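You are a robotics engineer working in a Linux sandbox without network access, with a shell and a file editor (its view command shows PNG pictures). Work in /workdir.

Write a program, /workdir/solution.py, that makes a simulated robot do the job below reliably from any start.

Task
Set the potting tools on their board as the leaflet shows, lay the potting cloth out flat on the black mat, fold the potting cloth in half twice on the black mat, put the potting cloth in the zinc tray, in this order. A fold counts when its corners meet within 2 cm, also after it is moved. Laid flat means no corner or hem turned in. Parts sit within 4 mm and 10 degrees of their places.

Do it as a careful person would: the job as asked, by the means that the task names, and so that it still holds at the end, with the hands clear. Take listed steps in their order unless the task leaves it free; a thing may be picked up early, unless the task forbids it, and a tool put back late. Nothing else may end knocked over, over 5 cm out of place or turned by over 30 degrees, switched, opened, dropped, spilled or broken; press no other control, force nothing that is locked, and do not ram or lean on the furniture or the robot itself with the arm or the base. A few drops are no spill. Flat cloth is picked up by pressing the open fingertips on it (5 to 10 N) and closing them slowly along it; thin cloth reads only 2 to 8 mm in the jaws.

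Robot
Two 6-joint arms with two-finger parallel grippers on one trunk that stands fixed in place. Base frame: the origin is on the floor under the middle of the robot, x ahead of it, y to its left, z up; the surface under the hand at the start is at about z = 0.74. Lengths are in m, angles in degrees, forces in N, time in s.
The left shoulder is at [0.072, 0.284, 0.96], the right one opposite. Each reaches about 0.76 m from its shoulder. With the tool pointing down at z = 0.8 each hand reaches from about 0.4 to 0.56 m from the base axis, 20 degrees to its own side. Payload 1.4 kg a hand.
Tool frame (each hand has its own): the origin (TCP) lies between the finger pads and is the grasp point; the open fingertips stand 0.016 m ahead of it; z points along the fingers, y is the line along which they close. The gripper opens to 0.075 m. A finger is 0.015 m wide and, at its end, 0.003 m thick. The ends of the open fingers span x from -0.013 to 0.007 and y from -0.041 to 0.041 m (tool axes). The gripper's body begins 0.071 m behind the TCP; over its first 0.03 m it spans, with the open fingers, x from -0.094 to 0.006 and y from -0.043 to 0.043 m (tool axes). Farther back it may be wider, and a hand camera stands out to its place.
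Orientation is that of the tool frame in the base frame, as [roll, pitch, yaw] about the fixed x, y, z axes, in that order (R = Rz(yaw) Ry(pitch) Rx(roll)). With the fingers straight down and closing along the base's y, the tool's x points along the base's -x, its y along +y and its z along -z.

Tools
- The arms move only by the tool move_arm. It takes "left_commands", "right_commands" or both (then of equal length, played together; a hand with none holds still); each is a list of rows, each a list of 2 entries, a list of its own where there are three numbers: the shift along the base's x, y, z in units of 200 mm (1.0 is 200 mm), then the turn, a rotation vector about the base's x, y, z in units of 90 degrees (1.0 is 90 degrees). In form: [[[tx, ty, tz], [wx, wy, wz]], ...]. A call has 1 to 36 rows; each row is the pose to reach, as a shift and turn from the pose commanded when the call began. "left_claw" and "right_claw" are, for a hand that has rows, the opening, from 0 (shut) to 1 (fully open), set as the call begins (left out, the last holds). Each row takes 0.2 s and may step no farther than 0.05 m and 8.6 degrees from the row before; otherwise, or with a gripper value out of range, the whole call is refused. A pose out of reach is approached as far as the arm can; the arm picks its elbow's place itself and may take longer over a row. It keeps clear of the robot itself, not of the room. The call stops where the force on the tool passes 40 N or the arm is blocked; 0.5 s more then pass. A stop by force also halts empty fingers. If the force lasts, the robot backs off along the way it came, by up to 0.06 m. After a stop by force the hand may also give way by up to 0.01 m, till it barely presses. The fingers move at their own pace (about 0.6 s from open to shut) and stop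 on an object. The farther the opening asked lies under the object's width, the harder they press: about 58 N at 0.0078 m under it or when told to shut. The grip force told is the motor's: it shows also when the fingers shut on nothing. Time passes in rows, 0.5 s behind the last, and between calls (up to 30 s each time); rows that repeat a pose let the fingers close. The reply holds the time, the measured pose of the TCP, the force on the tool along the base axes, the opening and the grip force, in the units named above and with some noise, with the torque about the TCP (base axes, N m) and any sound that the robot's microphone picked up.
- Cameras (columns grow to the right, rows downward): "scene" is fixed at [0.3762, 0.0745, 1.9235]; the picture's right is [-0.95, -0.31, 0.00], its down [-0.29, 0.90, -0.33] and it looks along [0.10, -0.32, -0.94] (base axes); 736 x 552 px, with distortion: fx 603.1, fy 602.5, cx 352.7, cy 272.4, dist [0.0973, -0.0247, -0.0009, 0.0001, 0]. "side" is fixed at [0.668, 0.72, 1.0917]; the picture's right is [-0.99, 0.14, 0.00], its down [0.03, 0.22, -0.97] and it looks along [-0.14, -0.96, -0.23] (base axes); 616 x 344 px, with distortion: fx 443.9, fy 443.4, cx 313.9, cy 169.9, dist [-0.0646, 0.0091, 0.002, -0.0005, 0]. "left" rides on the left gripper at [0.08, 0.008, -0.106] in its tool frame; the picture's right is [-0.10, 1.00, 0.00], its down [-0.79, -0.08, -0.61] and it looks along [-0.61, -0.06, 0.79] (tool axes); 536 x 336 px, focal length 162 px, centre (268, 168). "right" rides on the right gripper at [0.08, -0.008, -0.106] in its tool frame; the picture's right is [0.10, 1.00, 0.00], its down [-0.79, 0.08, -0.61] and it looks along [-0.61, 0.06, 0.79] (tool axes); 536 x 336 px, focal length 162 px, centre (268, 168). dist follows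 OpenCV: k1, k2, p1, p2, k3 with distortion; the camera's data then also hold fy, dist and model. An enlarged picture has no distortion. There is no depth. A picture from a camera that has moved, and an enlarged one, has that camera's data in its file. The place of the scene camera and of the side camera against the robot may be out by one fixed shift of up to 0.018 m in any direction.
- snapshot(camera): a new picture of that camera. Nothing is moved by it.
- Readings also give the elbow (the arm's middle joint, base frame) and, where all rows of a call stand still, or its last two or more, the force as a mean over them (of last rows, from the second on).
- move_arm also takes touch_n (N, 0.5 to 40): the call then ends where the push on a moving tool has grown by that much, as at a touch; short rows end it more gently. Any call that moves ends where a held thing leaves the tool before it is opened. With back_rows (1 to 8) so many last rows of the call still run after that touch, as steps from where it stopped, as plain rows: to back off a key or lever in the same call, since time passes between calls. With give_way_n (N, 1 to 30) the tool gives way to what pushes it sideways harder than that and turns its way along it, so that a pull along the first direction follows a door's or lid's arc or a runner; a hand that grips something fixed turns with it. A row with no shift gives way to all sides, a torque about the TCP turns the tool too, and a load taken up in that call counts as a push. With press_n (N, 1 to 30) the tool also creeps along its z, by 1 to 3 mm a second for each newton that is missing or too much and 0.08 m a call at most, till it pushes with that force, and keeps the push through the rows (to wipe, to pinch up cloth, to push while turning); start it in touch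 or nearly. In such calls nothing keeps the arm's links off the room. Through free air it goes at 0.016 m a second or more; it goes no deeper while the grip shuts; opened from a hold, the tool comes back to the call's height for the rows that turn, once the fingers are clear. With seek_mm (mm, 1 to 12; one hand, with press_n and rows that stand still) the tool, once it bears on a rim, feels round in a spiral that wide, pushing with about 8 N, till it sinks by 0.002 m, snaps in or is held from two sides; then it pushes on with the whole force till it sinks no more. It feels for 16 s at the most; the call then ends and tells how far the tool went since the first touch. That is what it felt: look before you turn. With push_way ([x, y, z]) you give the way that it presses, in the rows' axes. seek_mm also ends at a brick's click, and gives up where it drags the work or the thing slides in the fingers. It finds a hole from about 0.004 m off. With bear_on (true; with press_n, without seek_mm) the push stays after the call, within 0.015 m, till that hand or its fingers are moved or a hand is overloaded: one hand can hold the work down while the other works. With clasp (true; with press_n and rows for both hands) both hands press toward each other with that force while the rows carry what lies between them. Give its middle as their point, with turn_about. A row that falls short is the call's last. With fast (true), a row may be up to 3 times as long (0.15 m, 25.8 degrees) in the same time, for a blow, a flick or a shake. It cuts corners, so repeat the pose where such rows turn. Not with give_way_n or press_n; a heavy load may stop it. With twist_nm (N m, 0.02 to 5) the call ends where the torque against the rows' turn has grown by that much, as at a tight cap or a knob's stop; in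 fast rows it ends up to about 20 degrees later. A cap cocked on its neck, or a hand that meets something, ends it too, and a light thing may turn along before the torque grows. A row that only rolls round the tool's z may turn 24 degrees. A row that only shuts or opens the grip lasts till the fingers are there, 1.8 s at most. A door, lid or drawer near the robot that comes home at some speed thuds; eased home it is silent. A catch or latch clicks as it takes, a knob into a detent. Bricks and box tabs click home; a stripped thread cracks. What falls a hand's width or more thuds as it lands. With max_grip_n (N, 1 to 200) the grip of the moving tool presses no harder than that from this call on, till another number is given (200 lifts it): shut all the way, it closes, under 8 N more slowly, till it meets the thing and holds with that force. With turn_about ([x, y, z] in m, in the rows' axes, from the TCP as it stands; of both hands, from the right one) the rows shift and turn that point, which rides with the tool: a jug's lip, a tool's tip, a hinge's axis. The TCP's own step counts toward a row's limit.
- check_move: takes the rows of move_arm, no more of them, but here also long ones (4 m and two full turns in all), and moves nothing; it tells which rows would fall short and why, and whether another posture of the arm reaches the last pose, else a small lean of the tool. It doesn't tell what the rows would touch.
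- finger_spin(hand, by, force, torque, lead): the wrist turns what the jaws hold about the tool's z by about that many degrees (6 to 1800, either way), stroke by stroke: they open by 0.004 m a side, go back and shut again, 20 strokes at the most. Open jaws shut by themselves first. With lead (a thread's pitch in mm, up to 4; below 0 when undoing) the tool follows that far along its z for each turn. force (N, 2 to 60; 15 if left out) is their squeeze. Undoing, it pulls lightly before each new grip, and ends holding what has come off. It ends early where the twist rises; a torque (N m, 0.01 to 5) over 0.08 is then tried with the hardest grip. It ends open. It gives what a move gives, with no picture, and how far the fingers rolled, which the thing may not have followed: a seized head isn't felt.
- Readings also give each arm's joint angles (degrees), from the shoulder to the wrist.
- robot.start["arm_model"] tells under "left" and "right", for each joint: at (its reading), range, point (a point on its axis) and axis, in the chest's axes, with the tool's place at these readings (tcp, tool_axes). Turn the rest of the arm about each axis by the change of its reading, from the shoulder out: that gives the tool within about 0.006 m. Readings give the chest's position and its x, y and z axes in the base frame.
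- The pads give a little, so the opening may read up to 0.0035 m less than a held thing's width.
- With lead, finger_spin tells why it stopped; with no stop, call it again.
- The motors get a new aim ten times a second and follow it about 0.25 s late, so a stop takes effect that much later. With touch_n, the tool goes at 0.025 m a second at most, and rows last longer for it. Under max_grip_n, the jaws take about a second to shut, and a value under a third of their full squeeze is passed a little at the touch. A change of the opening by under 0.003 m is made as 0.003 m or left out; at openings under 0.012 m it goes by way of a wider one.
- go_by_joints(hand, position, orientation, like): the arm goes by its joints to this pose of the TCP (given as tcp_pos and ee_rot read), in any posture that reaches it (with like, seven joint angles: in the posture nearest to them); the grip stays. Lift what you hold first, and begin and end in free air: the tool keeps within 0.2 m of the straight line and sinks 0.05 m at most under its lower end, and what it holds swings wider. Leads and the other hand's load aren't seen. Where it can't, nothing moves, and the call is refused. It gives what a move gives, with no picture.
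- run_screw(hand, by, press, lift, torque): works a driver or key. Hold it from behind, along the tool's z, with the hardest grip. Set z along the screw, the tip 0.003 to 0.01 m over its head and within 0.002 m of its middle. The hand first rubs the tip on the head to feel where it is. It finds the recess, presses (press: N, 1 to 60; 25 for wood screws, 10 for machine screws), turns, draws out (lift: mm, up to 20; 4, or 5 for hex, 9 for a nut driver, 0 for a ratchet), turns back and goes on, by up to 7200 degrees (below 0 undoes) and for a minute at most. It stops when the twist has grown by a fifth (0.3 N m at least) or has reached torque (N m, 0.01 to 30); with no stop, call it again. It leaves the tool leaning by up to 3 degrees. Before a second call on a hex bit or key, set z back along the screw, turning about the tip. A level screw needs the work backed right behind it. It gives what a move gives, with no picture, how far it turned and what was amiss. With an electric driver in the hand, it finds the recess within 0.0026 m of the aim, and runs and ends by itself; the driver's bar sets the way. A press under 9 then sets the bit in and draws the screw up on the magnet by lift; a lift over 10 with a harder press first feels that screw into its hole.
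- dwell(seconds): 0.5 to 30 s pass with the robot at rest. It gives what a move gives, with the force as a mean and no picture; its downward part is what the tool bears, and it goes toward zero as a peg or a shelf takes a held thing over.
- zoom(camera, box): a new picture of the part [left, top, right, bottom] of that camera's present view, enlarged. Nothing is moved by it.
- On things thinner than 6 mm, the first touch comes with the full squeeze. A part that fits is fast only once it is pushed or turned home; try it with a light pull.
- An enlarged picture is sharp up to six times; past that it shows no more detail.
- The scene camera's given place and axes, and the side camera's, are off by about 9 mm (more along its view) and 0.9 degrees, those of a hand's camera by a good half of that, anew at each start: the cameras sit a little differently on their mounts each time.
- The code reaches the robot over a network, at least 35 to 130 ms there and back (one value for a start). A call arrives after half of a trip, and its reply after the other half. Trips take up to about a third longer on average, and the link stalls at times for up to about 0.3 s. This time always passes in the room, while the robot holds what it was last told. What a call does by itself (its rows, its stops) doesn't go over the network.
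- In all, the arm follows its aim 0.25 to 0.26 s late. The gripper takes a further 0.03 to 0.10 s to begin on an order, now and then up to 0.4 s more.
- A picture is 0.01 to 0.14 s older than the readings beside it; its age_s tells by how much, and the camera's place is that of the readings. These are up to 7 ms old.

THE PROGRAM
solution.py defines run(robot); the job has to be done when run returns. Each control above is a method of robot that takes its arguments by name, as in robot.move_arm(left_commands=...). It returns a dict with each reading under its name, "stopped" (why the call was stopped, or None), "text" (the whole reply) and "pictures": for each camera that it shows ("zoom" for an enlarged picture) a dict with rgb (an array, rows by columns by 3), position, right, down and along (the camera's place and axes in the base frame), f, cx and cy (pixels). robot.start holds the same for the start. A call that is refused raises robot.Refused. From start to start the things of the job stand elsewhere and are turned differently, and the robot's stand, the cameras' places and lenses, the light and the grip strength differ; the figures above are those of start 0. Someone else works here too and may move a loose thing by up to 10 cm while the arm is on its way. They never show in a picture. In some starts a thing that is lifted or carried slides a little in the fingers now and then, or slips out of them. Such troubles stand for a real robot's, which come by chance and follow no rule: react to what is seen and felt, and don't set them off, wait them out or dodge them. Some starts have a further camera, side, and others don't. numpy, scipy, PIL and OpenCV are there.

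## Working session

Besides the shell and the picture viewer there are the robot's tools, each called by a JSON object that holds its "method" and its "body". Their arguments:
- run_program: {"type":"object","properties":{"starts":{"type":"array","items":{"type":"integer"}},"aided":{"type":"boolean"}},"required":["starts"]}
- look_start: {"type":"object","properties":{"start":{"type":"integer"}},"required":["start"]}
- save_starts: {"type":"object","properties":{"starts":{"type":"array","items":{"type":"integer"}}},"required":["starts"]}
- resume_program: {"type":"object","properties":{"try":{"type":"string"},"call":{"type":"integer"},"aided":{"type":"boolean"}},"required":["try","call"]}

Start 0 reads:
clock: 0.0
left_tcp_pos: [0.2675, -0.0463, 0.9738]
left_ee_rot: [180.0, 0.3, 179.1]
left_ft_force: [0.4, -0.7, -0.5]
left_ft_torque: [-0.02, 0.02, 0.0]
left_finger_gap: 0.0751
left_grip_force: 0.0
left_joint angles: [54.2, 37.1, 0.0, 56.7, 86.0, 90.2, 53.3]
left_elbow: [0.1649, 0.155, 1.1709]
right_tcp_pos: [0.0709, -0.5729, 1.0251]
right_ee_rot: [179.7, 0.0, 179.3]
right_ft_force: [0.2, -0.5, 0.1]
right_ft_torque: [0.03, -0.06, 0.01]
right_finger_gap: 0.0751
right_grip_force: 0.0
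right_joint angles: [-78.7, 2.4, 0.0, 91.8, 86.0, 90.0, -78.0]
right_elbow: [0.0659, -0.331, 1.2239]
chest position: [0.0001, -0.0, 0.96]
chest axes: [[1.0, 0.0004, 0.0], [-0.0004, 1.0, 0.0], [0.0, 0.0, 1.0]]
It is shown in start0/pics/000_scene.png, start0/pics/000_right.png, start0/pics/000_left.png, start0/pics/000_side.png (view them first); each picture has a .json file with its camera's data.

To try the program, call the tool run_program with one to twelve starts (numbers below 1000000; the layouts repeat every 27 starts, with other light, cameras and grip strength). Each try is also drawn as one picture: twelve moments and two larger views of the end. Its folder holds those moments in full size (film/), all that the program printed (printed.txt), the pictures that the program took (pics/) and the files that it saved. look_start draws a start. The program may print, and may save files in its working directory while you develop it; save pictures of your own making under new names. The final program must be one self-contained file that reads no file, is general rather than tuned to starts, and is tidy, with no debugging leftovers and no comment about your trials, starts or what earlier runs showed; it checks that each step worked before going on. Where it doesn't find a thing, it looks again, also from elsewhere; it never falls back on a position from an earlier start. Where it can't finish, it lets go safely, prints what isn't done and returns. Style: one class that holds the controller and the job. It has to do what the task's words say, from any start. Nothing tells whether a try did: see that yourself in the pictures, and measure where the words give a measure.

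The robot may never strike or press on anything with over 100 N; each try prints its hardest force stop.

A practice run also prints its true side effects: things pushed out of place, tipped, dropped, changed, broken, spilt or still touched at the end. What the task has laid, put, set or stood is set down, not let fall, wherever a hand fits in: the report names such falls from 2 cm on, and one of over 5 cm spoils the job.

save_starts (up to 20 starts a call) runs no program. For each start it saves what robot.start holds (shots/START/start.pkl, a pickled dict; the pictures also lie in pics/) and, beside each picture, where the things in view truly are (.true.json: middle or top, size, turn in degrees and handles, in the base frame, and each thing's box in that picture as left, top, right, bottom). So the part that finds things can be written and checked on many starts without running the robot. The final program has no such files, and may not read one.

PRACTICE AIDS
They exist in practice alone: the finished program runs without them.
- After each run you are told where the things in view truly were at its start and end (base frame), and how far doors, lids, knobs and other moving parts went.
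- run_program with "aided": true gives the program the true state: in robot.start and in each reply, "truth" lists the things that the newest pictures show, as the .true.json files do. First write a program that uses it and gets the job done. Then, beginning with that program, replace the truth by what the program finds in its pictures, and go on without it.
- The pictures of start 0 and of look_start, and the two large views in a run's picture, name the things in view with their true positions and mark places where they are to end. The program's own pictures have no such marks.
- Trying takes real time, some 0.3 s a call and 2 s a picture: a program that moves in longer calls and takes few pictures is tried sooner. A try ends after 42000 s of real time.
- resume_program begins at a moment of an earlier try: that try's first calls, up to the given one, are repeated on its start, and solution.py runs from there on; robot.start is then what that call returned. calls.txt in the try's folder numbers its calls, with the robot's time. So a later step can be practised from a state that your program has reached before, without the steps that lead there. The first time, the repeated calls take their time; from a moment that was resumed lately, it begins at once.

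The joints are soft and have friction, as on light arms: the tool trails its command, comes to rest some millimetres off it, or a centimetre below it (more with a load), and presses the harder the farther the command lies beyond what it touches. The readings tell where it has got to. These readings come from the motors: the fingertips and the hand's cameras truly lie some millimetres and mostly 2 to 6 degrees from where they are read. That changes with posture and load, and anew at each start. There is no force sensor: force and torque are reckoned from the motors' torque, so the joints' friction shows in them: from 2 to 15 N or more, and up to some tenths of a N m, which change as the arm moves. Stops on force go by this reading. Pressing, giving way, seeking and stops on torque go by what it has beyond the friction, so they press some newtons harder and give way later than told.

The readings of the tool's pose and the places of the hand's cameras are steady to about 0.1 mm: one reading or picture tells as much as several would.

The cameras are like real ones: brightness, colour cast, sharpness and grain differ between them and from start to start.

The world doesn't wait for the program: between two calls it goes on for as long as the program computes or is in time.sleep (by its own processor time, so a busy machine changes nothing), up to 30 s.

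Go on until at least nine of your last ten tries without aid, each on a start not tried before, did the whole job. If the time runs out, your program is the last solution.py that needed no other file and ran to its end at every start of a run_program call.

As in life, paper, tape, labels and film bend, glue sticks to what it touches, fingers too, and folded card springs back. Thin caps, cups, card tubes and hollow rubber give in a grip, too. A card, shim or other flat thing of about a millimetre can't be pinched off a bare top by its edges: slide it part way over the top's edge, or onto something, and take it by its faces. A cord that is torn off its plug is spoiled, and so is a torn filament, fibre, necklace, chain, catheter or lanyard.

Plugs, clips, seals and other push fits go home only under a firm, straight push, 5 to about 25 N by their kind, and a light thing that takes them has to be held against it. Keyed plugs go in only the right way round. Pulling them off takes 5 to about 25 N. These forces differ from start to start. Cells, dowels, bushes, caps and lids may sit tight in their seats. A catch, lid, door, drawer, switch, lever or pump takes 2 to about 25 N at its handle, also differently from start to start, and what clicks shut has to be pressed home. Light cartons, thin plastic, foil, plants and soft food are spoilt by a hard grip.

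```bash
cd /workdir; ls -laR . | head -60; nproc; free -g; python3 -c "import numpy, scipy, cv2, PIL; print(numpy.__version__, scipy.__version__, cv2.__version__, PIL.__version__)"; python3 --version; pip list 2>/dev/null
```

```text
.:
total 16
drwxr-xr-x  4 agent agent 4096 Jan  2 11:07 .
drwxr-xr-x 22 root  root  4096 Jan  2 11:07 ..
drwxr-xr-x  2 agent agent 4096 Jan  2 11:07 pics
drwxr-xr-x  3 agent agent 4096 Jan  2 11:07 start0

./pics:
total 8
drwxr-xr-x 2 agent agent 4096 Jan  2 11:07 .
drwxr-xr-x 4 agent agent 4096 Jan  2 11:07 ..

./start0:
total 12
drwxr-xr-x 3 agent agent 4096 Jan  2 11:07 .
drwxr-xr-x 4 agent agent 4096 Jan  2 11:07 ..
drwxr-xr-x 2 agent agent 4096 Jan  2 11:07 pics

./start0/pics:
total 1364
drwxr-xr-x 2 agent agent   4096 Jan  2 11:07 .
drwxr-xr-x 3 agent agent   4096 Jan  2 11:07 ..
-rw-r--r-- 1 agent agent    199 Jan  1  1970 000_left.json
-rw-r--r-- 1 agent agent 268745 Jan  1  1970 000_left.png
-rw-r--r-- 1 agent agent    200 Jan  1  1970 000_right.json
-rw-r--r-- 1 agent agent 248259 Jan  1  1970 000_right.png
-rw-r--r-- 1 agent agent    276 Jan  1  1970 000_scene.json
-rw-r--r-- 1 agent agent 513401 Jan  1  1970 000_scene.png
-rw-r--r-- 1 agent agent    272 Jan  1  1970 000_side.json
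-rw-r--r-- 1 agent agent 334779 Jan  1  1970 000_side.png
2
               total        used        free      shared  buff/cache   available
Mem:               3           0           3           0           0           3
Swap:              0           0           0
2.3.5 1.16.1 4.12.0 12.3.0
Python 3.13.15
```

View /workdir/start0/pics/000_scene.png

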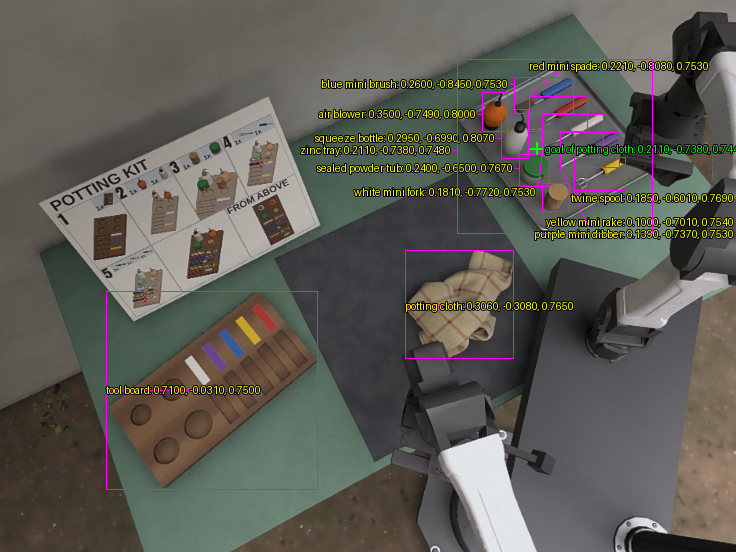

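View /workdir/start0/pics/000_right.png

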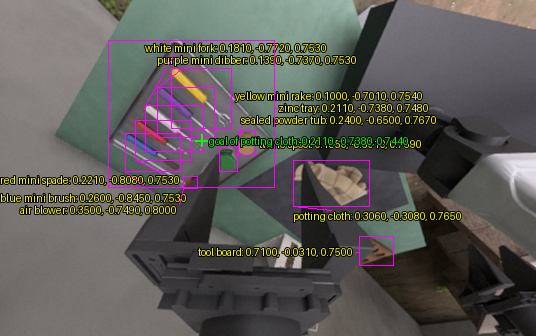

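View /workdir/start0/pics/000_left.png

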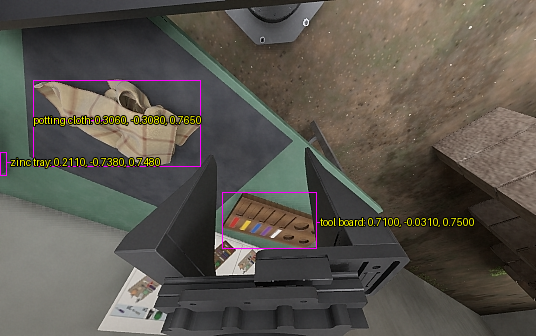

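View /workdir/start0/pics/000_side.png

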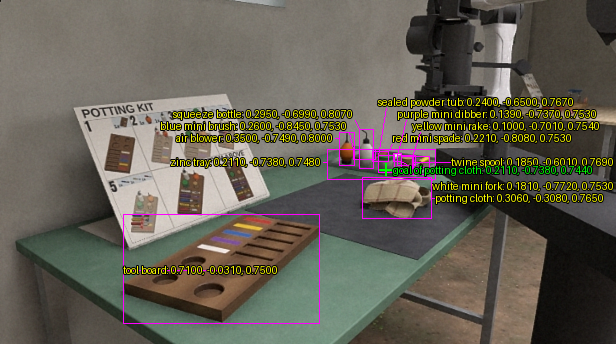

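{"method": "save_starts", "body": {"starts": [0,1,2,3,4,5,6,7,8,9,10,11,12,13,14,15,16,17,18,19]}}

```text
shots/0: start.pkl, pics/000_scene.true.json, pics/000_right.true.json, pics/000_left.true.json, pics/000_side.true.json
shots/1: start.pkl, pics/000_scene.true.json, pics/000_right.true.json, pics/000_left.true.json, pics/000_side.true.json
shots/2: start.pkl, pics/000_scene.true.json, pics/000_right.true.json, pics/000_left.true.json, pics/000_side.true.json
shots/3: start.pkl, pics/000_scene.true.json, pics/000_right.true.json, pics/000_left.true.json, pics/000_side.true.json
shots/4: start.pkl, pics/000_scene.true.json, pics/000_right.true.json, pics/000_left.true.json, pics/000_side.true.json
shots/5: start.pkl, pics/000_scene.true.json, pics/000_right.true.json, pics/000_left.true.json, pics/000_side.true.json
shots/6: start.pkl, pics/000_scene.true.json, pics/000_right.true.json, pics/000_left.true.json, pics/000_side.true.json
shots/7: start.pkl, pics/000_scene.true.json, pics/000_right.true.json, pics/000_left.true.json, pics/000_side.true.json
shots/8: start.pkl, pics/000_scene.true.json, pics/000_right.true.json, pics/000_left.true.json, pics/000_side.true.json
shots/9: start.pkl, pics/000_scene.true.json, pics/000_right.true.json, pics/000_left.true.json, pics/000_side.true.json
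shots/10: start.pkl, pics/000_scene.true.json, pics/000_right.true.json, pics/000_left.true.json, pics/000_side.true.json
shots/11: start.pkl, pics/000_scene.true.json, pics/000_right.true.json, pics/000_left.true.json, pics/000_side.true.json
shots/12: start.pkl, pics/000_scene.true.json, pics/000_right.true.json, pics/000_left.true.json, pics/000_side.true.json
shots/13: start.pkl, pics/000_scene.true.json, pics/000_right.true.json, pics/000_left.true.json, pics/000_side.true.json
shots/14: start.pkl, pics/000_scene.true.json, pics/000_right.true.json, pics/000_left.true.json, pics/000_side.true.json
shots/15: start.pkl, pics/000_scene.true.json, pics/000_right.true.json, pics/000_left.true.json, pics/000_side.true.json
shots/16: start.pkl, pics/000_scene.true.json, pics/000_right.true.json, pics/000_left.true.json, pics/000_side.true.json
shots/17: start.pkl, pics/000_scene.true.json, pics/000_right.true.json, pics/000_left.true.json, pics/000_side.true.json
shots/18: start.pkl, pics/000_scene.true.json, pics/000_right.true.json, pics/000_left.true.json, pics/000_side.true.json
shots/19: start.pkl, pics/000_scene.true.json, pics/000_right.true.json, pics/000_left.true.json, pics/000_side.true.json
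```

```bash
cd /workdir; cat start0/pics/*.json; ls -R shots | head -40
```

```text
{"position": [0.1879, -0.0375, 1.0794], "right": [0.1136, 0.9935, 0.0002], "down": [0.7828, -0.0896, 0.6157], "along": [0.6118, -0.0697, -0.788], "f": 162.1, "cx": 268.0, "cy": 168.0, "age_s": 0.029}{"position": [-0.0086, -0.5814, 1.1312], "right": [-0.0848, 0.9964, 0.0047], "down": [0.7887, 0.0642, 0.6113], "along": [0.6089, 0.0555, -0.7913], "f": 162.1, "cx": 268.0, "cy": 168.0, "age_s": 0.041}{"position": [0.3762, 0.0745, 1.9235], "right": [-0.95, -0.3123, 0.0], "down": [-0.2942, 0.8952, -0.3349], "along": [0.1046, -0.3181, -0.9423], "f": 603.1, "cx": 352.7, "cy": 272.4, "fy": 602.5, "dist": [0.0973, -0.0247, -0.0009, 0.0001, 0], "model": "radial", "age_s": 0.048}{"position": [0.668, 0.72, 1.0917], "right": [-0.9899, 0.1418, 0.0], "down": [0.0322, 0.2248, -0.9739], "along": [-0.1381, -0.964, -0.2271], "f": 443.9, "cx": 313.9, "cy": 169.9, "fy": 443.4, "dist": [-0.0646, 0.0091, 0.002, -0.0005, 0], "model": "radial", "age_s": 0.033}shots:
0
1
10
11
12
13
14
15
16
17
18
19
2
3
4
5
6
7
8
9

shots/0:
pics
start.pkl

shots/0/pics:
000_left.json
000_left.png
000_left.true.json
000_right.json
000_right.png
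000_right.true.json
000_scene.json
000_scene.png
000_scene.true.json
000_side.json
000_side.png
000_side.true.json
```

{"method": "save_starts", "body": {"starts": [20,21,22,23,24,25,26,27,28,29,30,31,32,33,34,35,36,37,38,39]}}

```text
shots/20: start.pkl, pics/000_scene.true.json, pics/000_right.true.json, pics/000_left.true.json, pics/000_side.true.json
shots/21: start.pkl, pics/000_scene.true.json, pics/000_right.true.json, pics/000_left.true.json, pics/000_side.true.json
shots/22: start.pkl, pics/000_scene.true.json, pics/000_right.true.json, pics/000_left.true.json, pics/000_side.true.json
shots/23: start.pkl, pics/000_scene.true.json, pics/000_right.true.json, pics/000_left.true.json, pics/000_side.true.json
shots/24: start.pkl, pics/000_scene.true.json, pics/000_right.true.json, pics/000_left.true.json, pics/000_side.true.json
shots/25: start.pkl, pics/000_scene.true.json, pics/000_right.true.json, pics/000_left.true.json, pics/000_side.true.json
shots/26: start.pkl, pics/000_scene.true.json, pics/000_right.true.json, pics/000_left.true.json, pics/000_side.true.json
shots/27: start.pkl, pics/000_scene.true.json, pics/000_right.true.json, pics/000_left.true.json, pics/000_side.true.json
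shots/28: start.pkl, pics/000_scene.true.json, pics/000_right.true.json, pics/000_left.true.json, pics/000_side.true.json
shots/29: start.pkl, pics/000_scene.true.json, pics/000_right.true.json, pics/000_left.true.json, pics/000_side.true.json
shots/30: start.pkl, pics/000_scene.true.json, pics/000_right.true.json, pics/000_left.true.json, pics/000_side.true.json
shots/31: start.pkl, pics/000_scene.true.json, pics/000_right.true.json, pics/000_left.true.json, pics/000_side.true.json
shots/32: start.pkl, pics/000_scene.true.json, pics/000_right.true.json, pics/000_left.true.json, pics/000_side.true.json
shots/33: start.pkl, pics/000_scene.true.json, pics/000_right.true.json, pics/000_left.true.json, pics/000_side.true.json
shots/34: start.pkl, pics/000_scene.true.json, pics/000_right.true.json, pics/000_left.true.json, pics/000_side.true.json
shots/35: start.pkl, pics/000_scene.true.json, pics/000_right.true.json, pics/000_left.true.json, pics/000_side.true.json
shots/36: start.pkl, pics/000_scene.true.json, pics/000_right.true.json, pics/000_left.true.json, pics/000_side.true.json
shots/37: start.pkl, pics/000_scene.true.json, pics/000_right.true.json, pics/000_left.true.json, pics/000_side.true.json
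shots/38: start.pkl, pics/000_scene.true.json, pics/000_right.true.json, pics/000_left.true.json, pics/000_side.true.json
shots/39: start.pkl, pics/000_scene.true.json, pics/000_right.true.json, pics/000_left.true.json, pics/000_side.true.json
```

```bash
cd /workdir; cat shots/0/pics/000_scene.true.json; echo; python3 -c "
import pickle
d=pickle.load(open('shots/0/start.pkl','rb'))
for k,v in d.items():
    if k=='pictures':
        for c,p in v.items(): print(c,{a:(b if a!='rgb' else b.shape) for a,b in p.items()})
    else: print(k,repr(v))
"
```

```text
{"time_s": 0.0, "things": [{"name": "tool board", "centre": [0.71, -0.031, 0.75], "size": [0.184, 0.35, 0.02], "yaw": -32.0, "tilt": 0, "foot_top_z": [0.74, 0.76], "box": [106, 291, 317, 489]}, {"name": "red mini spade", "centre": [0.221, -0.808, 0.753], "size": [0.145, 0.022, 0.018], "yaw": 48.0, "tilt": 0, "foot_top_z": [0.744, 0.762], "box": [529, 96, 587, 131]}, {"name": "yellow mini rake", "centre": [0.1, -0.701, 0.754], "size": [0.143, 0.027, 0.021], "yaw": 48.0, "tilt": 0, "foot_top_z": [0.744, 0.765], "box": [574, 157, 625, 190]}, {"name": "blue mini brush", "centre": [0.26, -0.845, 0.753], "size": [0.141, 0.022, 0.018], "yaw": 48.0, "tilt": 0, "foot_top_z": [0.744, 0.762], "box": [514, 77, 573, 113]}, {"name": "purple mini dibber", "centre": [0.139, -0.737, 0.753], "size": [0.142, 0.018, 0.018], "yaw": 48.0, "tilt": 0, "foot_top_z": [0.744, 0.762], "box": [560, 132, 619, 167]}, {"name": "white mini fork", "centre": [0.181, -0.772, 0.753], "size": [0.146, 0.018, 0.018], "yaw": 48.0, "tilt": 0, "foot_top_z": [0.744, 0.762], "box": [542, 114, 603, 150]}, {"name": "squeeze bottle", "centre": [0.295, -0.699, 0.807], "size": [0.042, 0.042, 0.126], "yaw": -42.0, "tilt": 0, "foot_top_z": [0.744, 0.87], "box": [501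, 109, 528, 158]}, {"name": "air blower", "centre": [0.35, -0.749, 0.8], "size": [0.049, 0.049, 0.112], "yaw": -42.0, "tilt": 0, "foot_top_z": [0.744, 0.856], "box": [482, 92, 507, 131]}, {"name": "sealed powder tub", "centre": [0.24, -0.65, 0.767], "size": [0.05, 0.05, 0.047], "yaw": -42.0, "tilt": 0, "foot_top_z": [0.744, 0.791], "box": [519, 154, 549, 186]}, {"name": "twine spool", "centre": [0.185, -0.601, 0.769], "size": [0.038, 0.038, 0.05], "yaw": -42.0, "tilt": 0, "foot_top_z": [0.744, 0.794], "box": [542, 183, 569, 211]}, {"name": "potting cloth", "centre": [0.306, -0.308, 0.765], "corners": [[0.41, -0.285, 0.756], [0.324, -0.184, 0.75], [0.227, -0.422, 0.75], [0.311, -0.449, 0.743]], "top_z": 0.802, "own_corners": [[0.324, -0.184, 0.75], [0.304, -0.301, 0.743], [0.292, -0.449, 0.743], [0.31, -0.214, 0.779]], "lies_open": 0.21, "box": [405, 250, 513, 358]}, {"name": "black mat", "top": [0.379, -0.308, 0.742], "size": [0.45, 0.45], "yaw": -135.0}, {"name": "kit tray", "top": [0.211, -0.738, 0.744], "size": [0.314, 0.284], "yaw": -42.0}, {"name": "zinc tray", "centre": [0.211, -0.738, 0.748], "size": [0.32, 0.29, 0.016], "yaw": -42.0, "tilt": 0, "foot_top_z": [0.74, 0.756], "box": [457, 59, 652, 233]}]}
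stopped None
text 'clock: 0.0\nleft_tcp_pos: [0.2675, -0.0463, 0.9738]\nleft_ee_rot: [180.0, 0.3, 179.1]\nleft_ft_force: [0.4, -0.7, -0.5]\nleft_ft_torque: [-0.02, 0.02, 0.0]\nleft_finger_gap: 0.0751\nleft_grip_force: 0.0\nleft_joint angles: [54.2, 37.1, 0.0, 56.7, 86.0, 90.2, 53.3]\nleft_elbow: [0.1649, 0.155, 1.1709]\nright_tcp_pos: [0.0709, -0.5729, 1.0251]\nright_ee_rot: [179.7, 0.0, 179.3]\nright_ft_force: [0.2, -0.5, 0.1]\nright_ft_torque: [0.03, -0.06, 0.01]\nright_finger_gap: 0.0751\nright_grip_force: 0.0\nright_joint angles: [-78.7, 2.4, 0.0, 91.8, 86.0, 90.0, -78.0]\nright_elbow: [0.0659, -0.331, 1.2239]\nchest position: [0.0001, -0.0, 0.96]\nchest axes: [[1.0, 0.0004, 0.0], [-0.0004, 1.0, 0.0], [0.0, 0.0, 1.0]]'
clock 0.0
left_tcp_pos [0.2675, -0.0463, 0.9738]
left_ee_rot [180.0, 0.3, 179.1]
left_ft_force [0.4, -0.7, -0.5]
left_ft_torque [-0.02, 0.02, 0.0]
left_finger_gap 0.0751
left_grip_force 0.0
left_joint angles [54.2, 37.1, 0.0, 56.7, 86.0, 90.2, 53.3]
left_elbow [0.1649, 0.155, 1.1709]
right_tcp_pos [0.0709, -0.5729, 1.0251]
right_ee_rot [179.7, 0.0, 179.3]
right_ft_force [0.2, -0.5, 0.1]
right_ft_torque [0.03, -0.06, 0.01]
right_finger_gap 0.0751
right_grip_force 0.0
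right_joint angles [-78.7, 2.4, 0.0, 91.8, 86.0, 90.0, -78.0]
right_elbow [0.0659, -0.331, 1.2239]
chest position [0.0001, -0.0, 0.96]
chest axes [[1.0, 0.0004, 0.0], [-0.0004, 1.0, 0.0], [0.0, 0.0, 1.0]]
scene {'position': array([0.3762, 0.0745, 1.9235]), 'right': array([-0.95  , -0.3123,  0.    ]), 'down': array([-0.2942,  0.8952, -0.3349]), 'along': array([ 0.1046, -0.3181, -0.9423]), 'f': 603.1, 'cx': 352.7, 'cy': 272.4, 'fy': 602.5, 'dist': array([ 0.0973, -0.0247, -0.0009,  0.0001,  0.    ]), 'model': 'radial', 'age_s': 0.048, 'rgb': (552, 736, 3)}
right {'position': array([-0.0086, -0.5814,  1.1312]), 'right': array([-0.0848,  0.9964,  0.0047]), 'down': array([0.7887, 0.0642, 0.6113]), 'along': array([ 0.6089,  0.0555, -0.7913]), 'f': 162.1, 'cx': 268.0, 'cy': 168.0, 'age_s': 0.041, 'rgb': (336, 536, 3)}
left {'position': array([ 0.1879, -0.0375,  1.0794]), 'right': array([1.136e-01, 9.935e-01, 2.000e-04]), 'down': array([ 0.7828, -0.0896,  0.6157]), 'along': array([ 0.6118, -0.0697, -0.788 ]), 'f': 162.1, 'cx': 268.0, 'cy': 168.0, 'age_s': 0.029, 'rgb': (336, 536, 3)}
side {'position': array([0.668 , 0.72  , 1.0917]), 'right': array([-0.9899,  0.1418,  0.    ]), 'down': array([ 0.0322,  0.2248, -0.9739]), 'along': array([-0.1381, -0.964 , -0.2271]), 'f': 443.9, 'cx': 313.9, 'cy': 169.9, 'fy': 443.4, 'dist': array([-0.0646,  0.0091,  0.002 , -0.0005,  0.    ]), 'model': 'radial', 'age_s': 0.033, 'rgb': (344, 616, 3)}
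arm_model {'left': {'at': [54.18, 37.05, 0.0, 56.74, 86.0, 90.25, 53.28], 'range': [[-148.0, 173.0], [-88.0, 118.0], [0.0, 0.0], [2.0, 175.0], [-88.0, 88.0], [2.0, 178.0], [-118.0, 118.0]], 'point': [[0.06, 0.3, -0.0409], [0.0717, 0.2838, 0.0], [0.0717, 0.2838, 0.0], [0.1648, 0.1548, 0.2107], [0.3102, -0.0466, 0.2543], [0.3335, -0.0789, 0.1805], [0.3106, -0.0469, 0.145]], 'axis': [[0.0, 0.0, -1.0], [0.8108, 0.5853, 0.0], [0.0, 0.0, 0.0], [0.8108, 0.5853, 0.0], [0.8108, 0.5853, 0.0], [0.5853, -0.8108, 0.0035], [-0.0055, 0.0003, 1.0]], 'slides': [False, False, False, False, False, False, False], 'tcp': [0.2673, -0.0462, 0.0138], 'tool_axes': [[-0.9999, 0.0156, -0.0056], [0.0156, 0.9999, -0.0002], [0.0055, -0.0003, -1.0]]}, 'right': {'at': [-78.67, 2.42, 0.0, 91.82, 86.02, 89.99, -77.98], 'range': [[-148.0, 173.0], [-88.0, 118.0], [0.0, 0.0], [2.0, 175.0], [-88.0, 88.0], [2.0, 178.0], [-118.0, 118.0]], 'point': [[0.06, -0.3, -0.0409], [0.064, -0.3196, 0.0], [0.064, -0.3196, 0.0], [0.0661, -0.3305, 0.2638], [0.115, -0.5745, 0.3055], [0.1227, -0.6129, 0.2313], [0.1149, -0.574, 0.1962]], 'axis': [[0.0, 0.0, 1.0], [0.9805, 0.1965, 0.0], [0.0, 0.0, 0.0], [0.9805, 0.1965, 0.0], [0.9805, 0.1965, 0.0], [-0.1965, 0.9805, 0.0045], [-0.0006, 0.0044, -1.0]], 'slides': [False, False, False, False, False, False, False], 'tcp': [0.0708, -0.5729, 0.0652], 'tool_axes': [[-0.9999, 0.012, 0.0007], [0.012, 0.9999, 0.0044], [-0.0006, 0.0044, -1.0]]}}
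```

```bash
cd /workdir; mkdir -p tmp; cat > tools_m.py <<'E'
import sys, numpy as np
from PIL import Image, ImageDraw
def montage(files,out,cols=3,scale=1.0,labels=None):
    ims=[Image.open(f).convert('RGB') if isinstance(f,str) else Image.fromarray(f) for f in files]
    ims=[i.resize((int(i.width*scale),int(i.height*scale)),Image.LANCZOS) for i in ims]
    w=max(i.width for i in ims);h=max(i.height for i in ims)
    rows=(len(ims)+cols-1)//cols
    M=Image.new('RGB',(w*cols,h*rows))
    d=ImageDraw.Draw(M)
    for k,i in enumerate(ims):
        M.paste(i,((k%cols)*w,(k//cols)*h))
        l=labels[k] if labels else (files[k] if isinstance(files[k],str) else str(k))
        d.text(((k%cols)*w+3,(k//cols)*h+3),str(l),fill=(255,255,0))
    M.save(out)
E
python3 -c "
from tools_m import *
for j in range(3):
    montage([f'shots/{i}/pics/000_scene.png' for i in range(9*j,9*j+9)],f'tmp/m{j}.png',3,0.85)
"
```

```text
(no output)
```

View /workdir/tmp/m0.png

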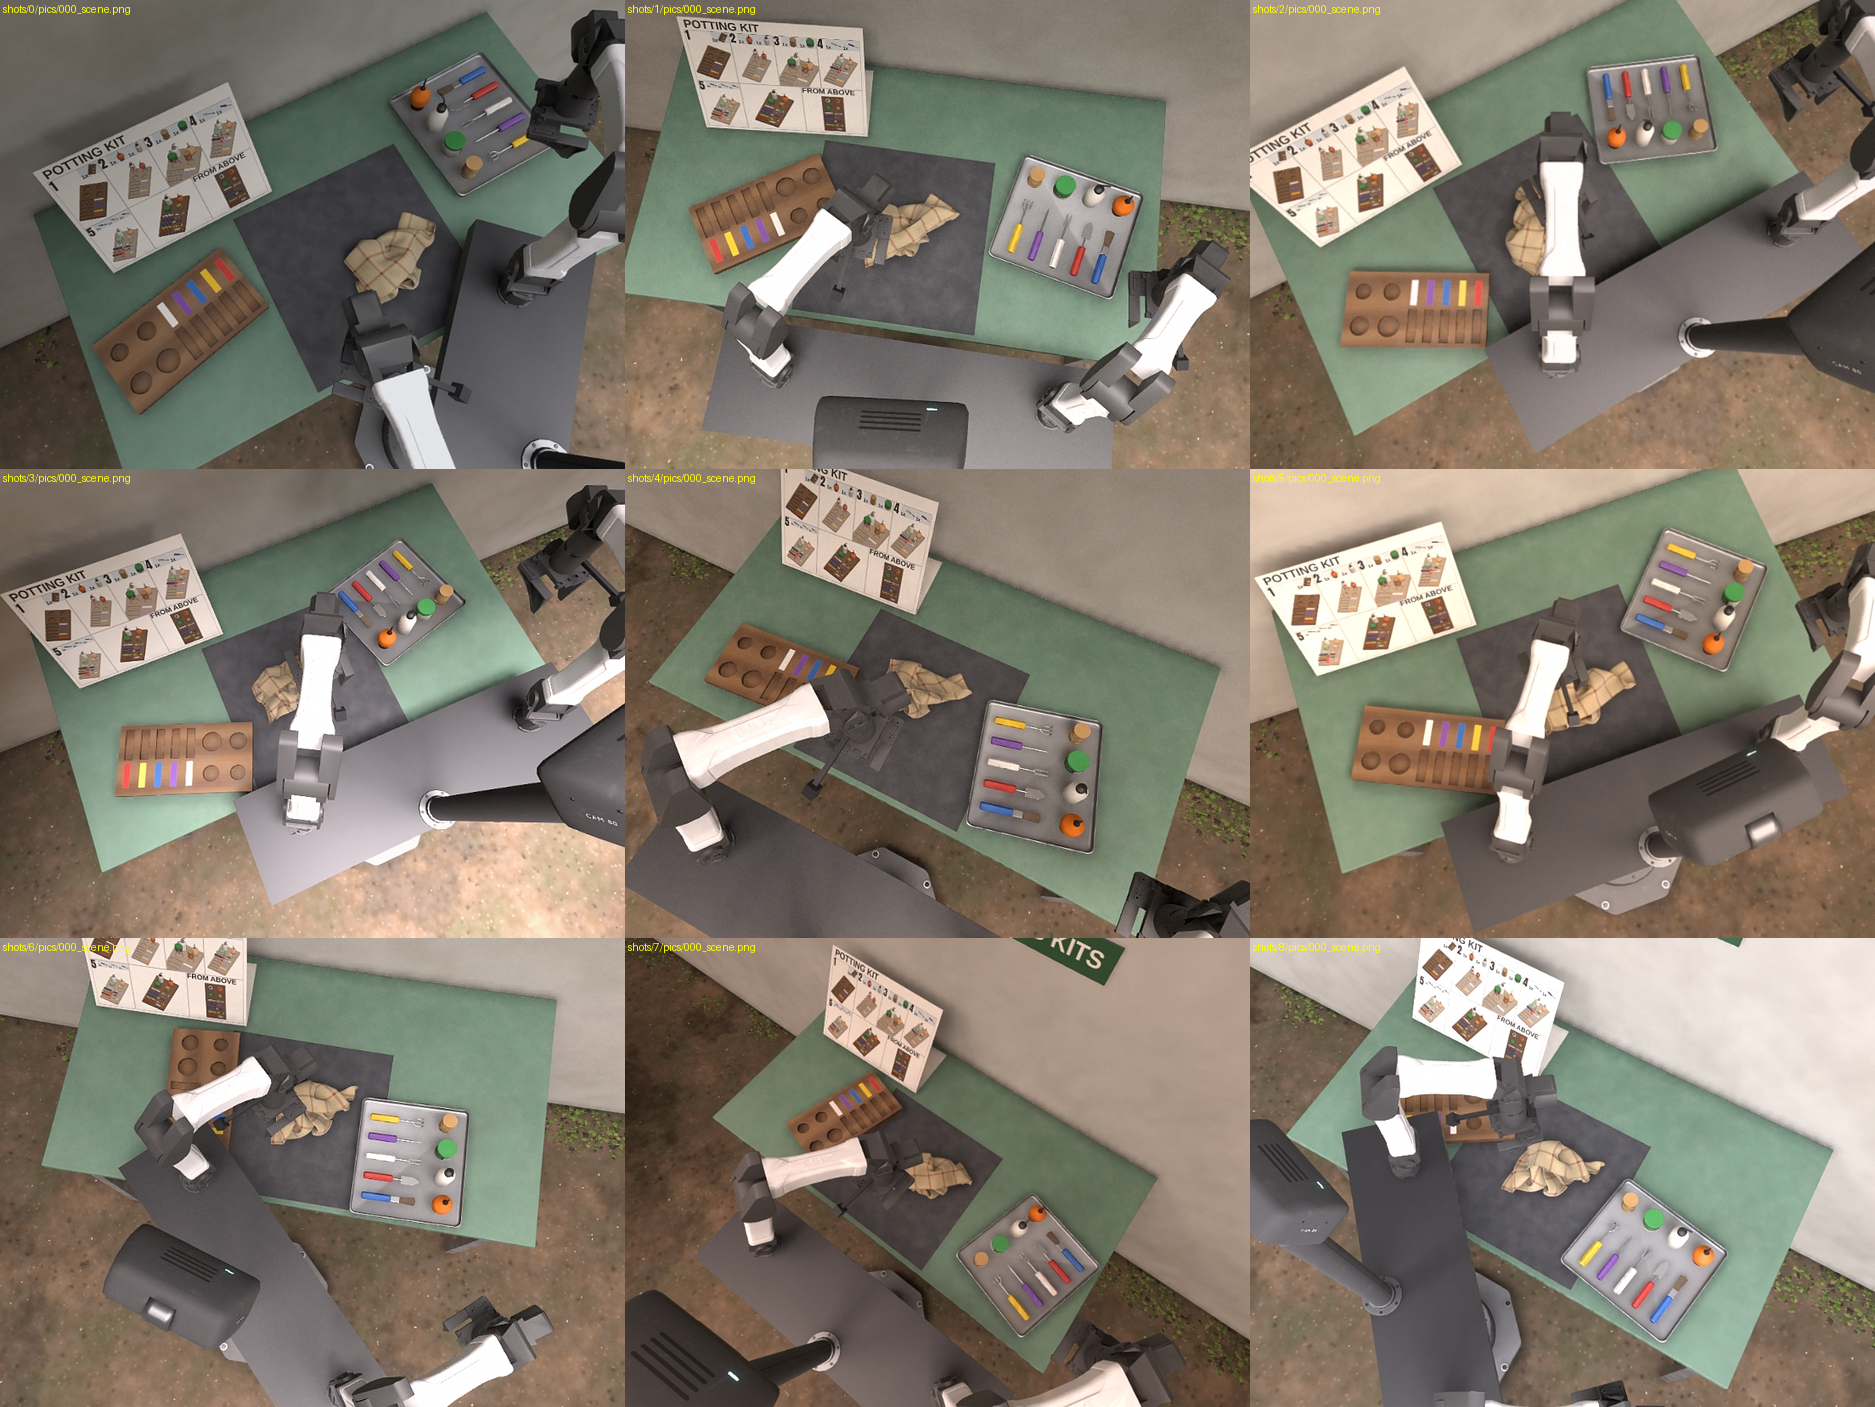

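View /workdir/tmp/m1.png

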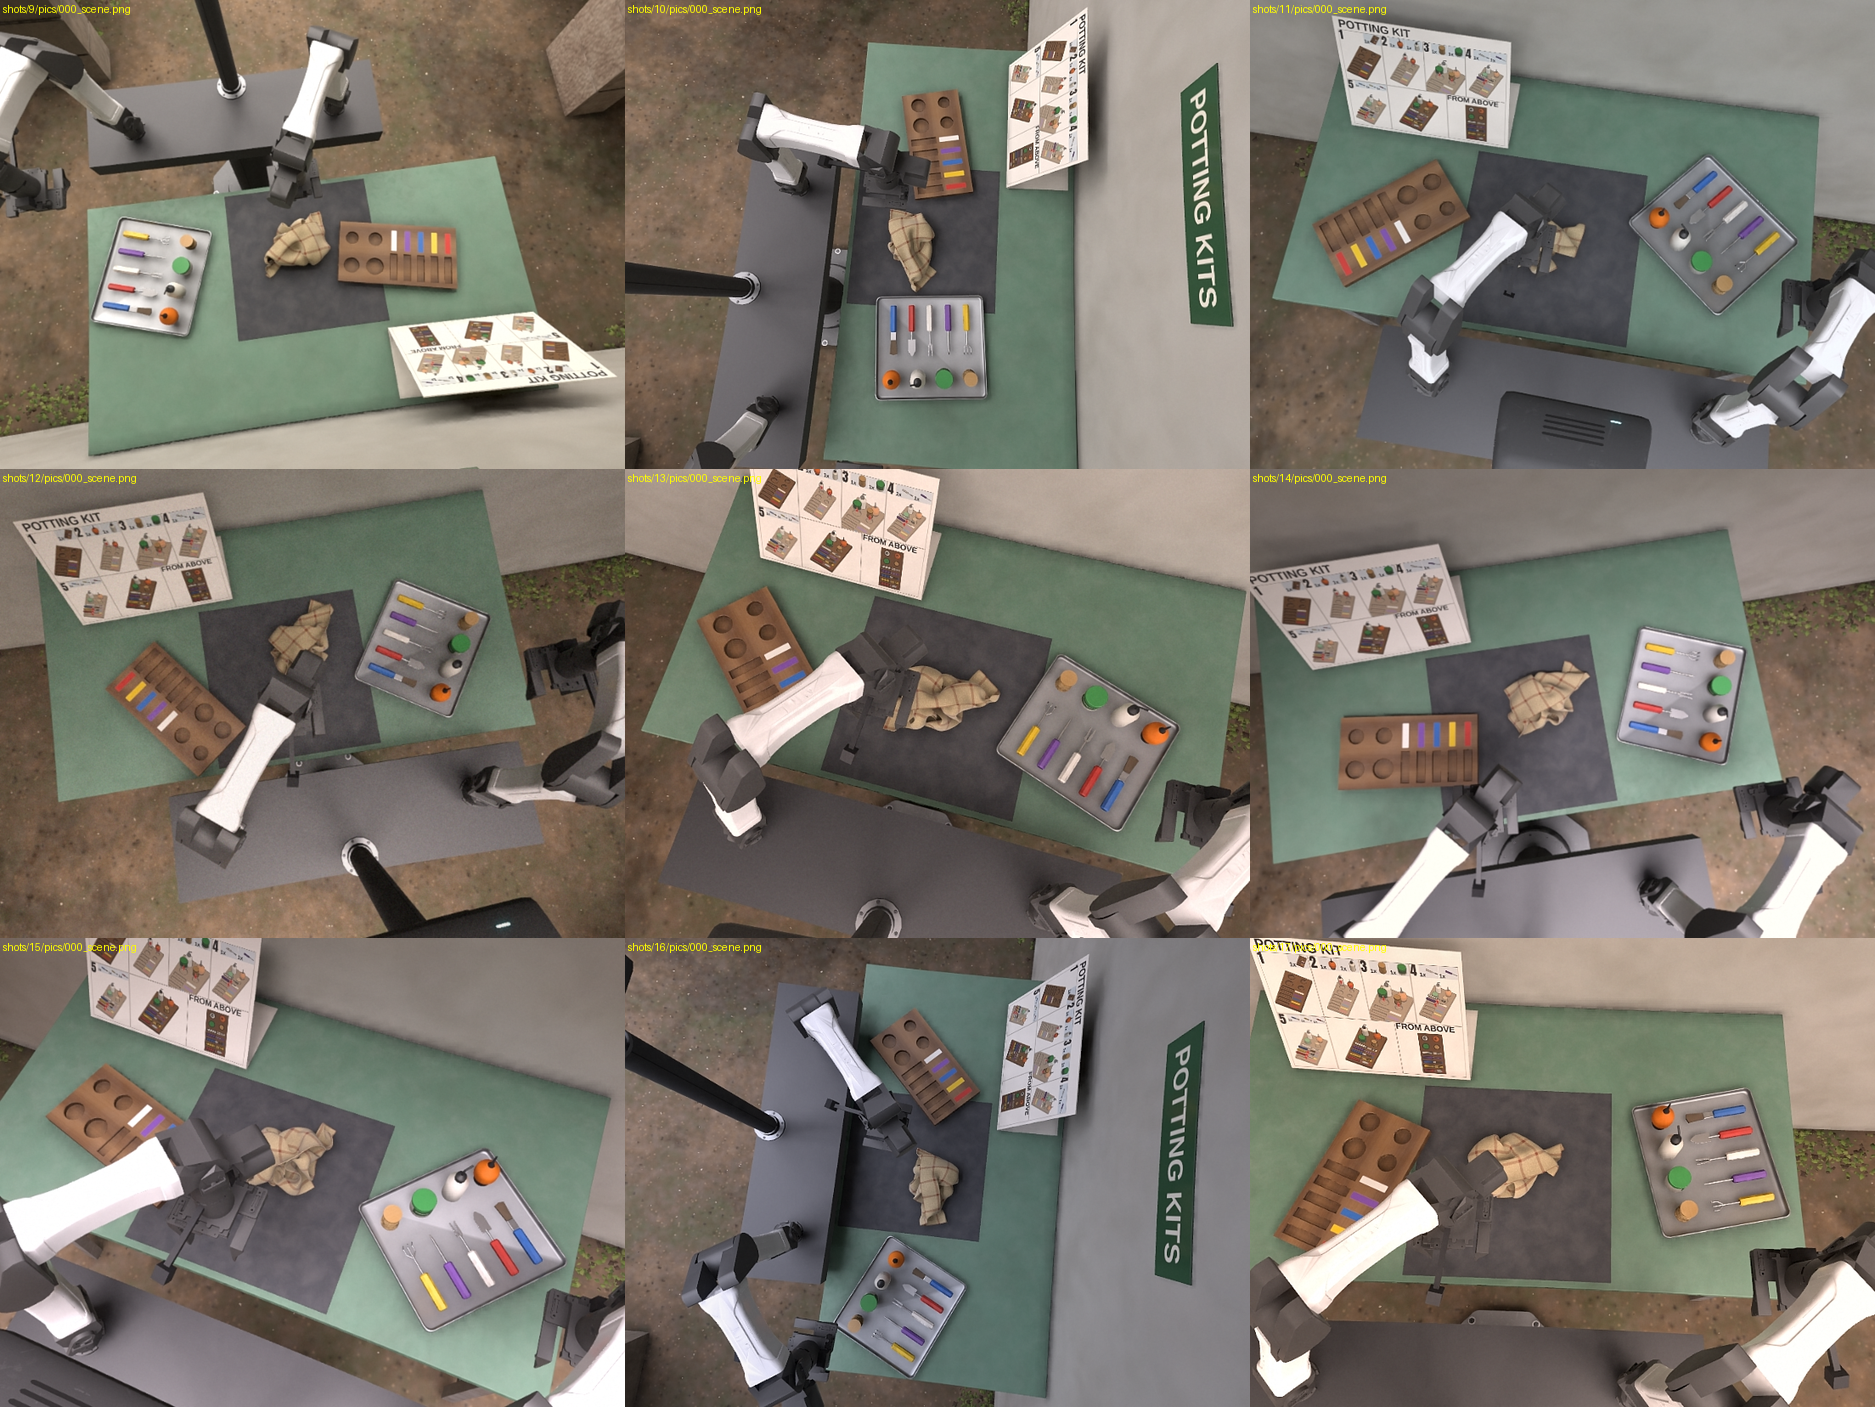

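View /workdir/tmp/m2.png

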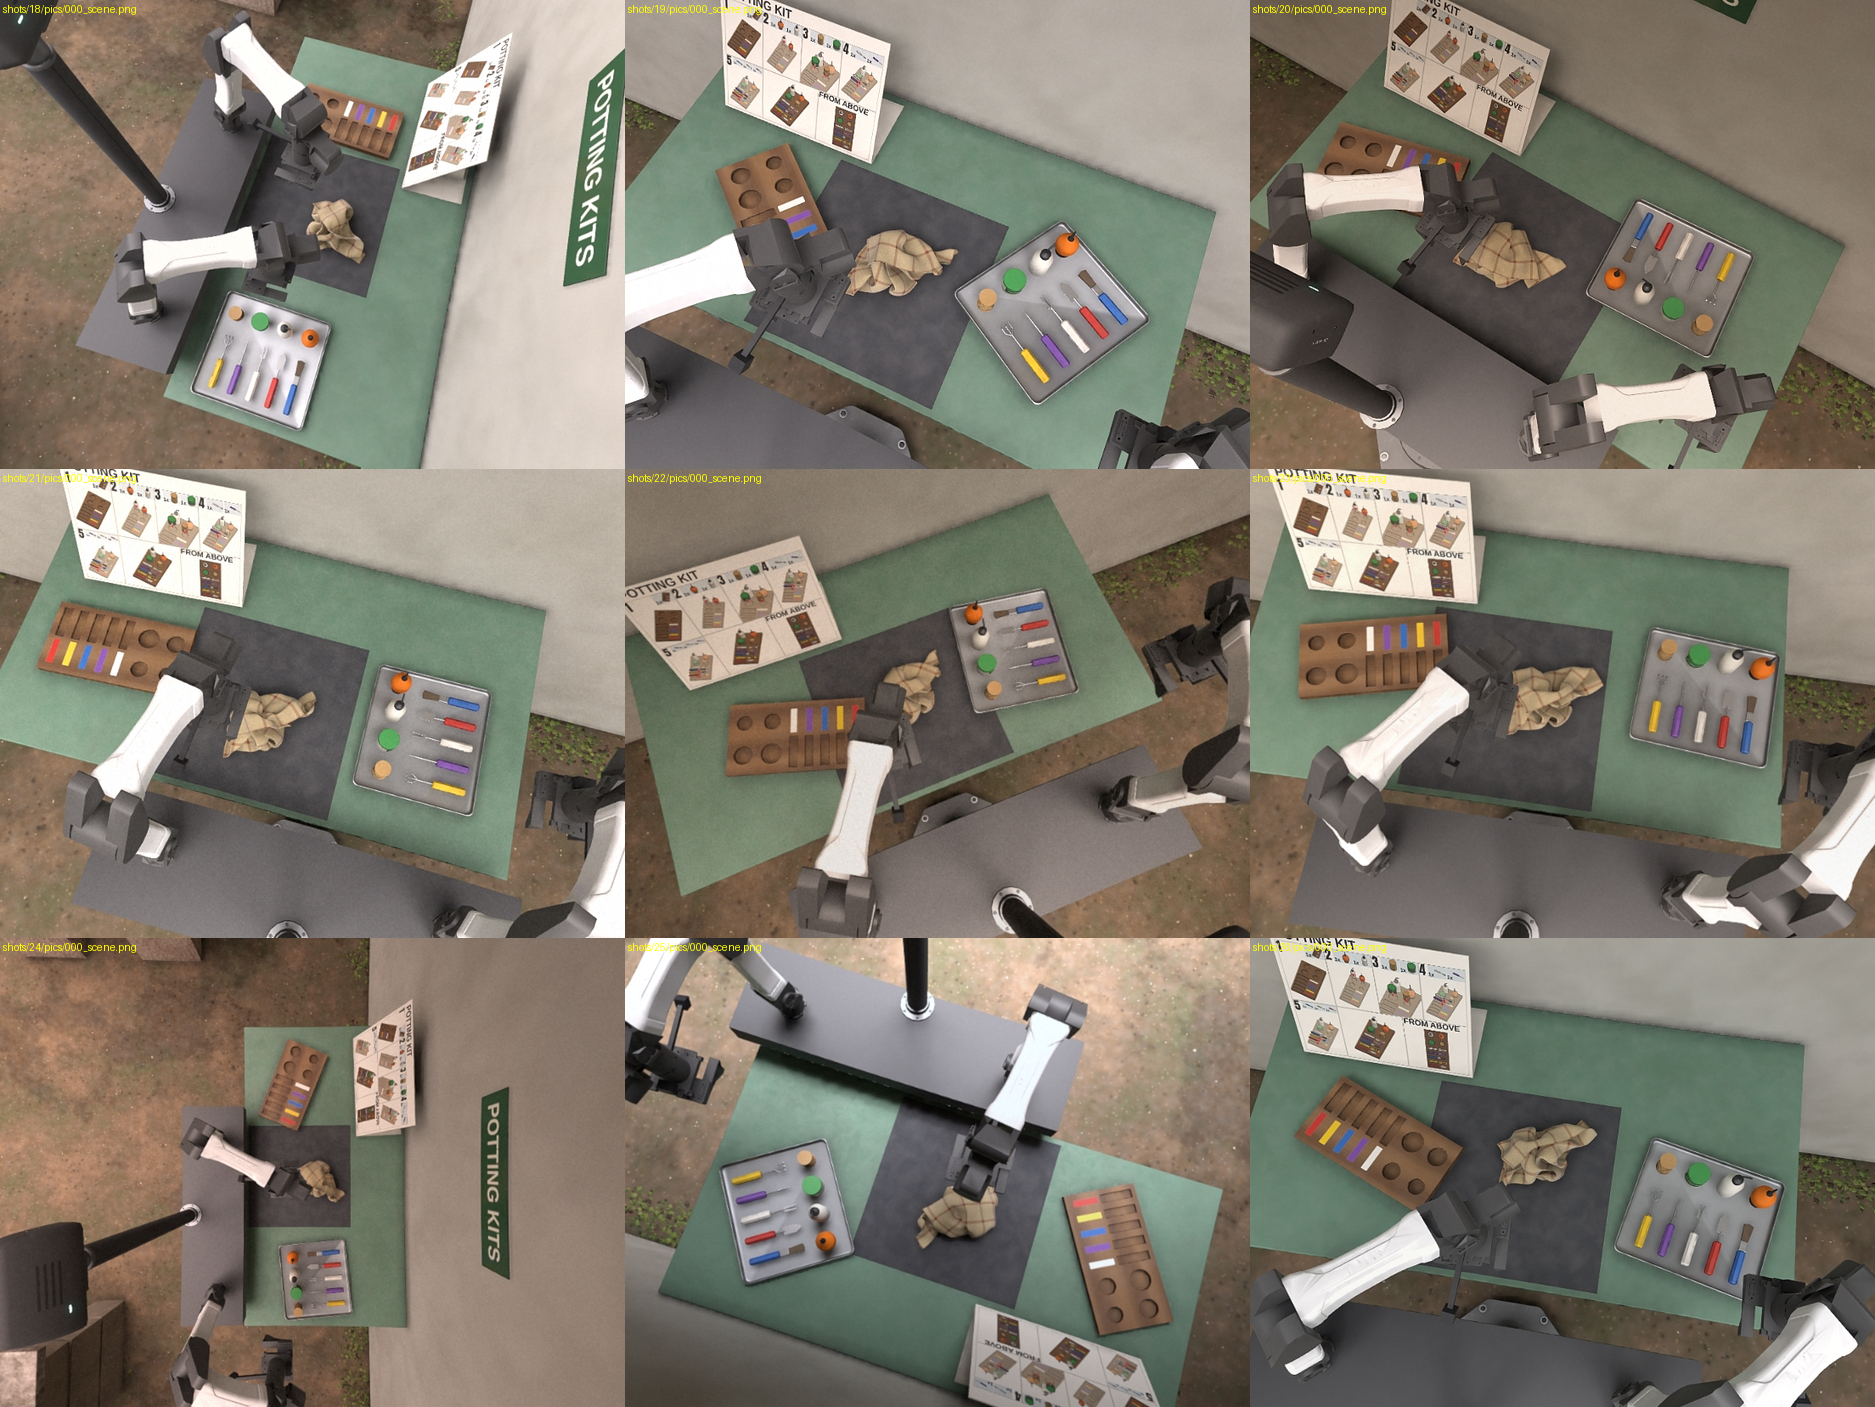

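```bash
cd /workdir; cat > tr.py <<'E'
import json,pickle,glob,numpy as np
def truth(i):
    T={}
    for f in glob.glob(f'/workdir/shots/{i}/pics/*.true.json'):
        for t in json.load(open(f))['things']:
            if t['name'] not in T or 'scene' in f: T[t['name']]=t
    return T
def start(i): return pickle.load(open(f'/workdir/shots/{i}/start.pkl','rb'))
E
python3 -c "
from tr import *
for i in range(40):
    T=truth(i);s=start(i)
    b=T.get('tool board');z=T['zinc tray'];m=T['black mat'];c=T['potting cloth']
    print(i,'board',b and (b['centre'],b['yaw']),'tray',z['centre'][:2],z['yaw'],'mat',m['top'],m['yaw'],'cl',c['centre'][:2],c['lies_open'],'cam',np.round(s['pictures']['scene']['position'],2),round(s['pictures']['scene']['f']),len(s['pictures']))
"
```

```text
0 board ([0.71, -0.031, 0.75], -32.0) tray [0.211, -0.738] -42.0 mat [0.379, -0.308, 0.742] -135.0 cl [0.306, -0.308] 0.21 cam [0.38 0.07 1.92] 603 4
1 board ([0.442, 0.427, 0.751], -147.0) tray [0.518, -0.319] -103.0 mat [0.436, 0.1, 0.742] -90.0 cl [0.44, 0.089] 0.2 cam [ 0.05 -0.03  2.28] 743 4
2 board ([0.337, 0.545, 0.751], -30.0) tray [0.518, -0.252] 67.0 mat [0.386, 0.15, 0.742] -90.0 cl [0.363, 0.199] 0.18 cam [0.11 0.29 1.93] 550 4
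3 board ([0.325, 0.517, 0.751], 158.0) tray [0.523, -0.2] 105.0 mat [0.386, 0.15, 0.742] -90.0 cl [0.403, 0.189] 0.2 cam [0.07 0.3  1.89] 497 4
4 board ([0.463, 0.447, 0.751], 4.0) tray [0.523, -0.235] -166.0 mat [0.536, 0.1, 0.742] -90.0 cl [0.575, 0.129] 0.2 cam [ 0.16 -0.13  1.86] 545 4
5 board ([0.352, 0.422, 0.751], -26.0) tray [0.501, -0.342] 136.0 mat [0.386, 0.05, 0.742] -90.0 cl [0.349, 0.037] 0.2 cam [-0.    0.22  2.25] 739 4Traceback (most recent call last):
  File "<string>", line 5, in <module>
    b=T.get('tool board');z=T['zinc tray'];m=T['black mat'];c=T['potting cloth']
                            ~^^^^^^^^^^^^^
KeyError: 'zinc tray'
```

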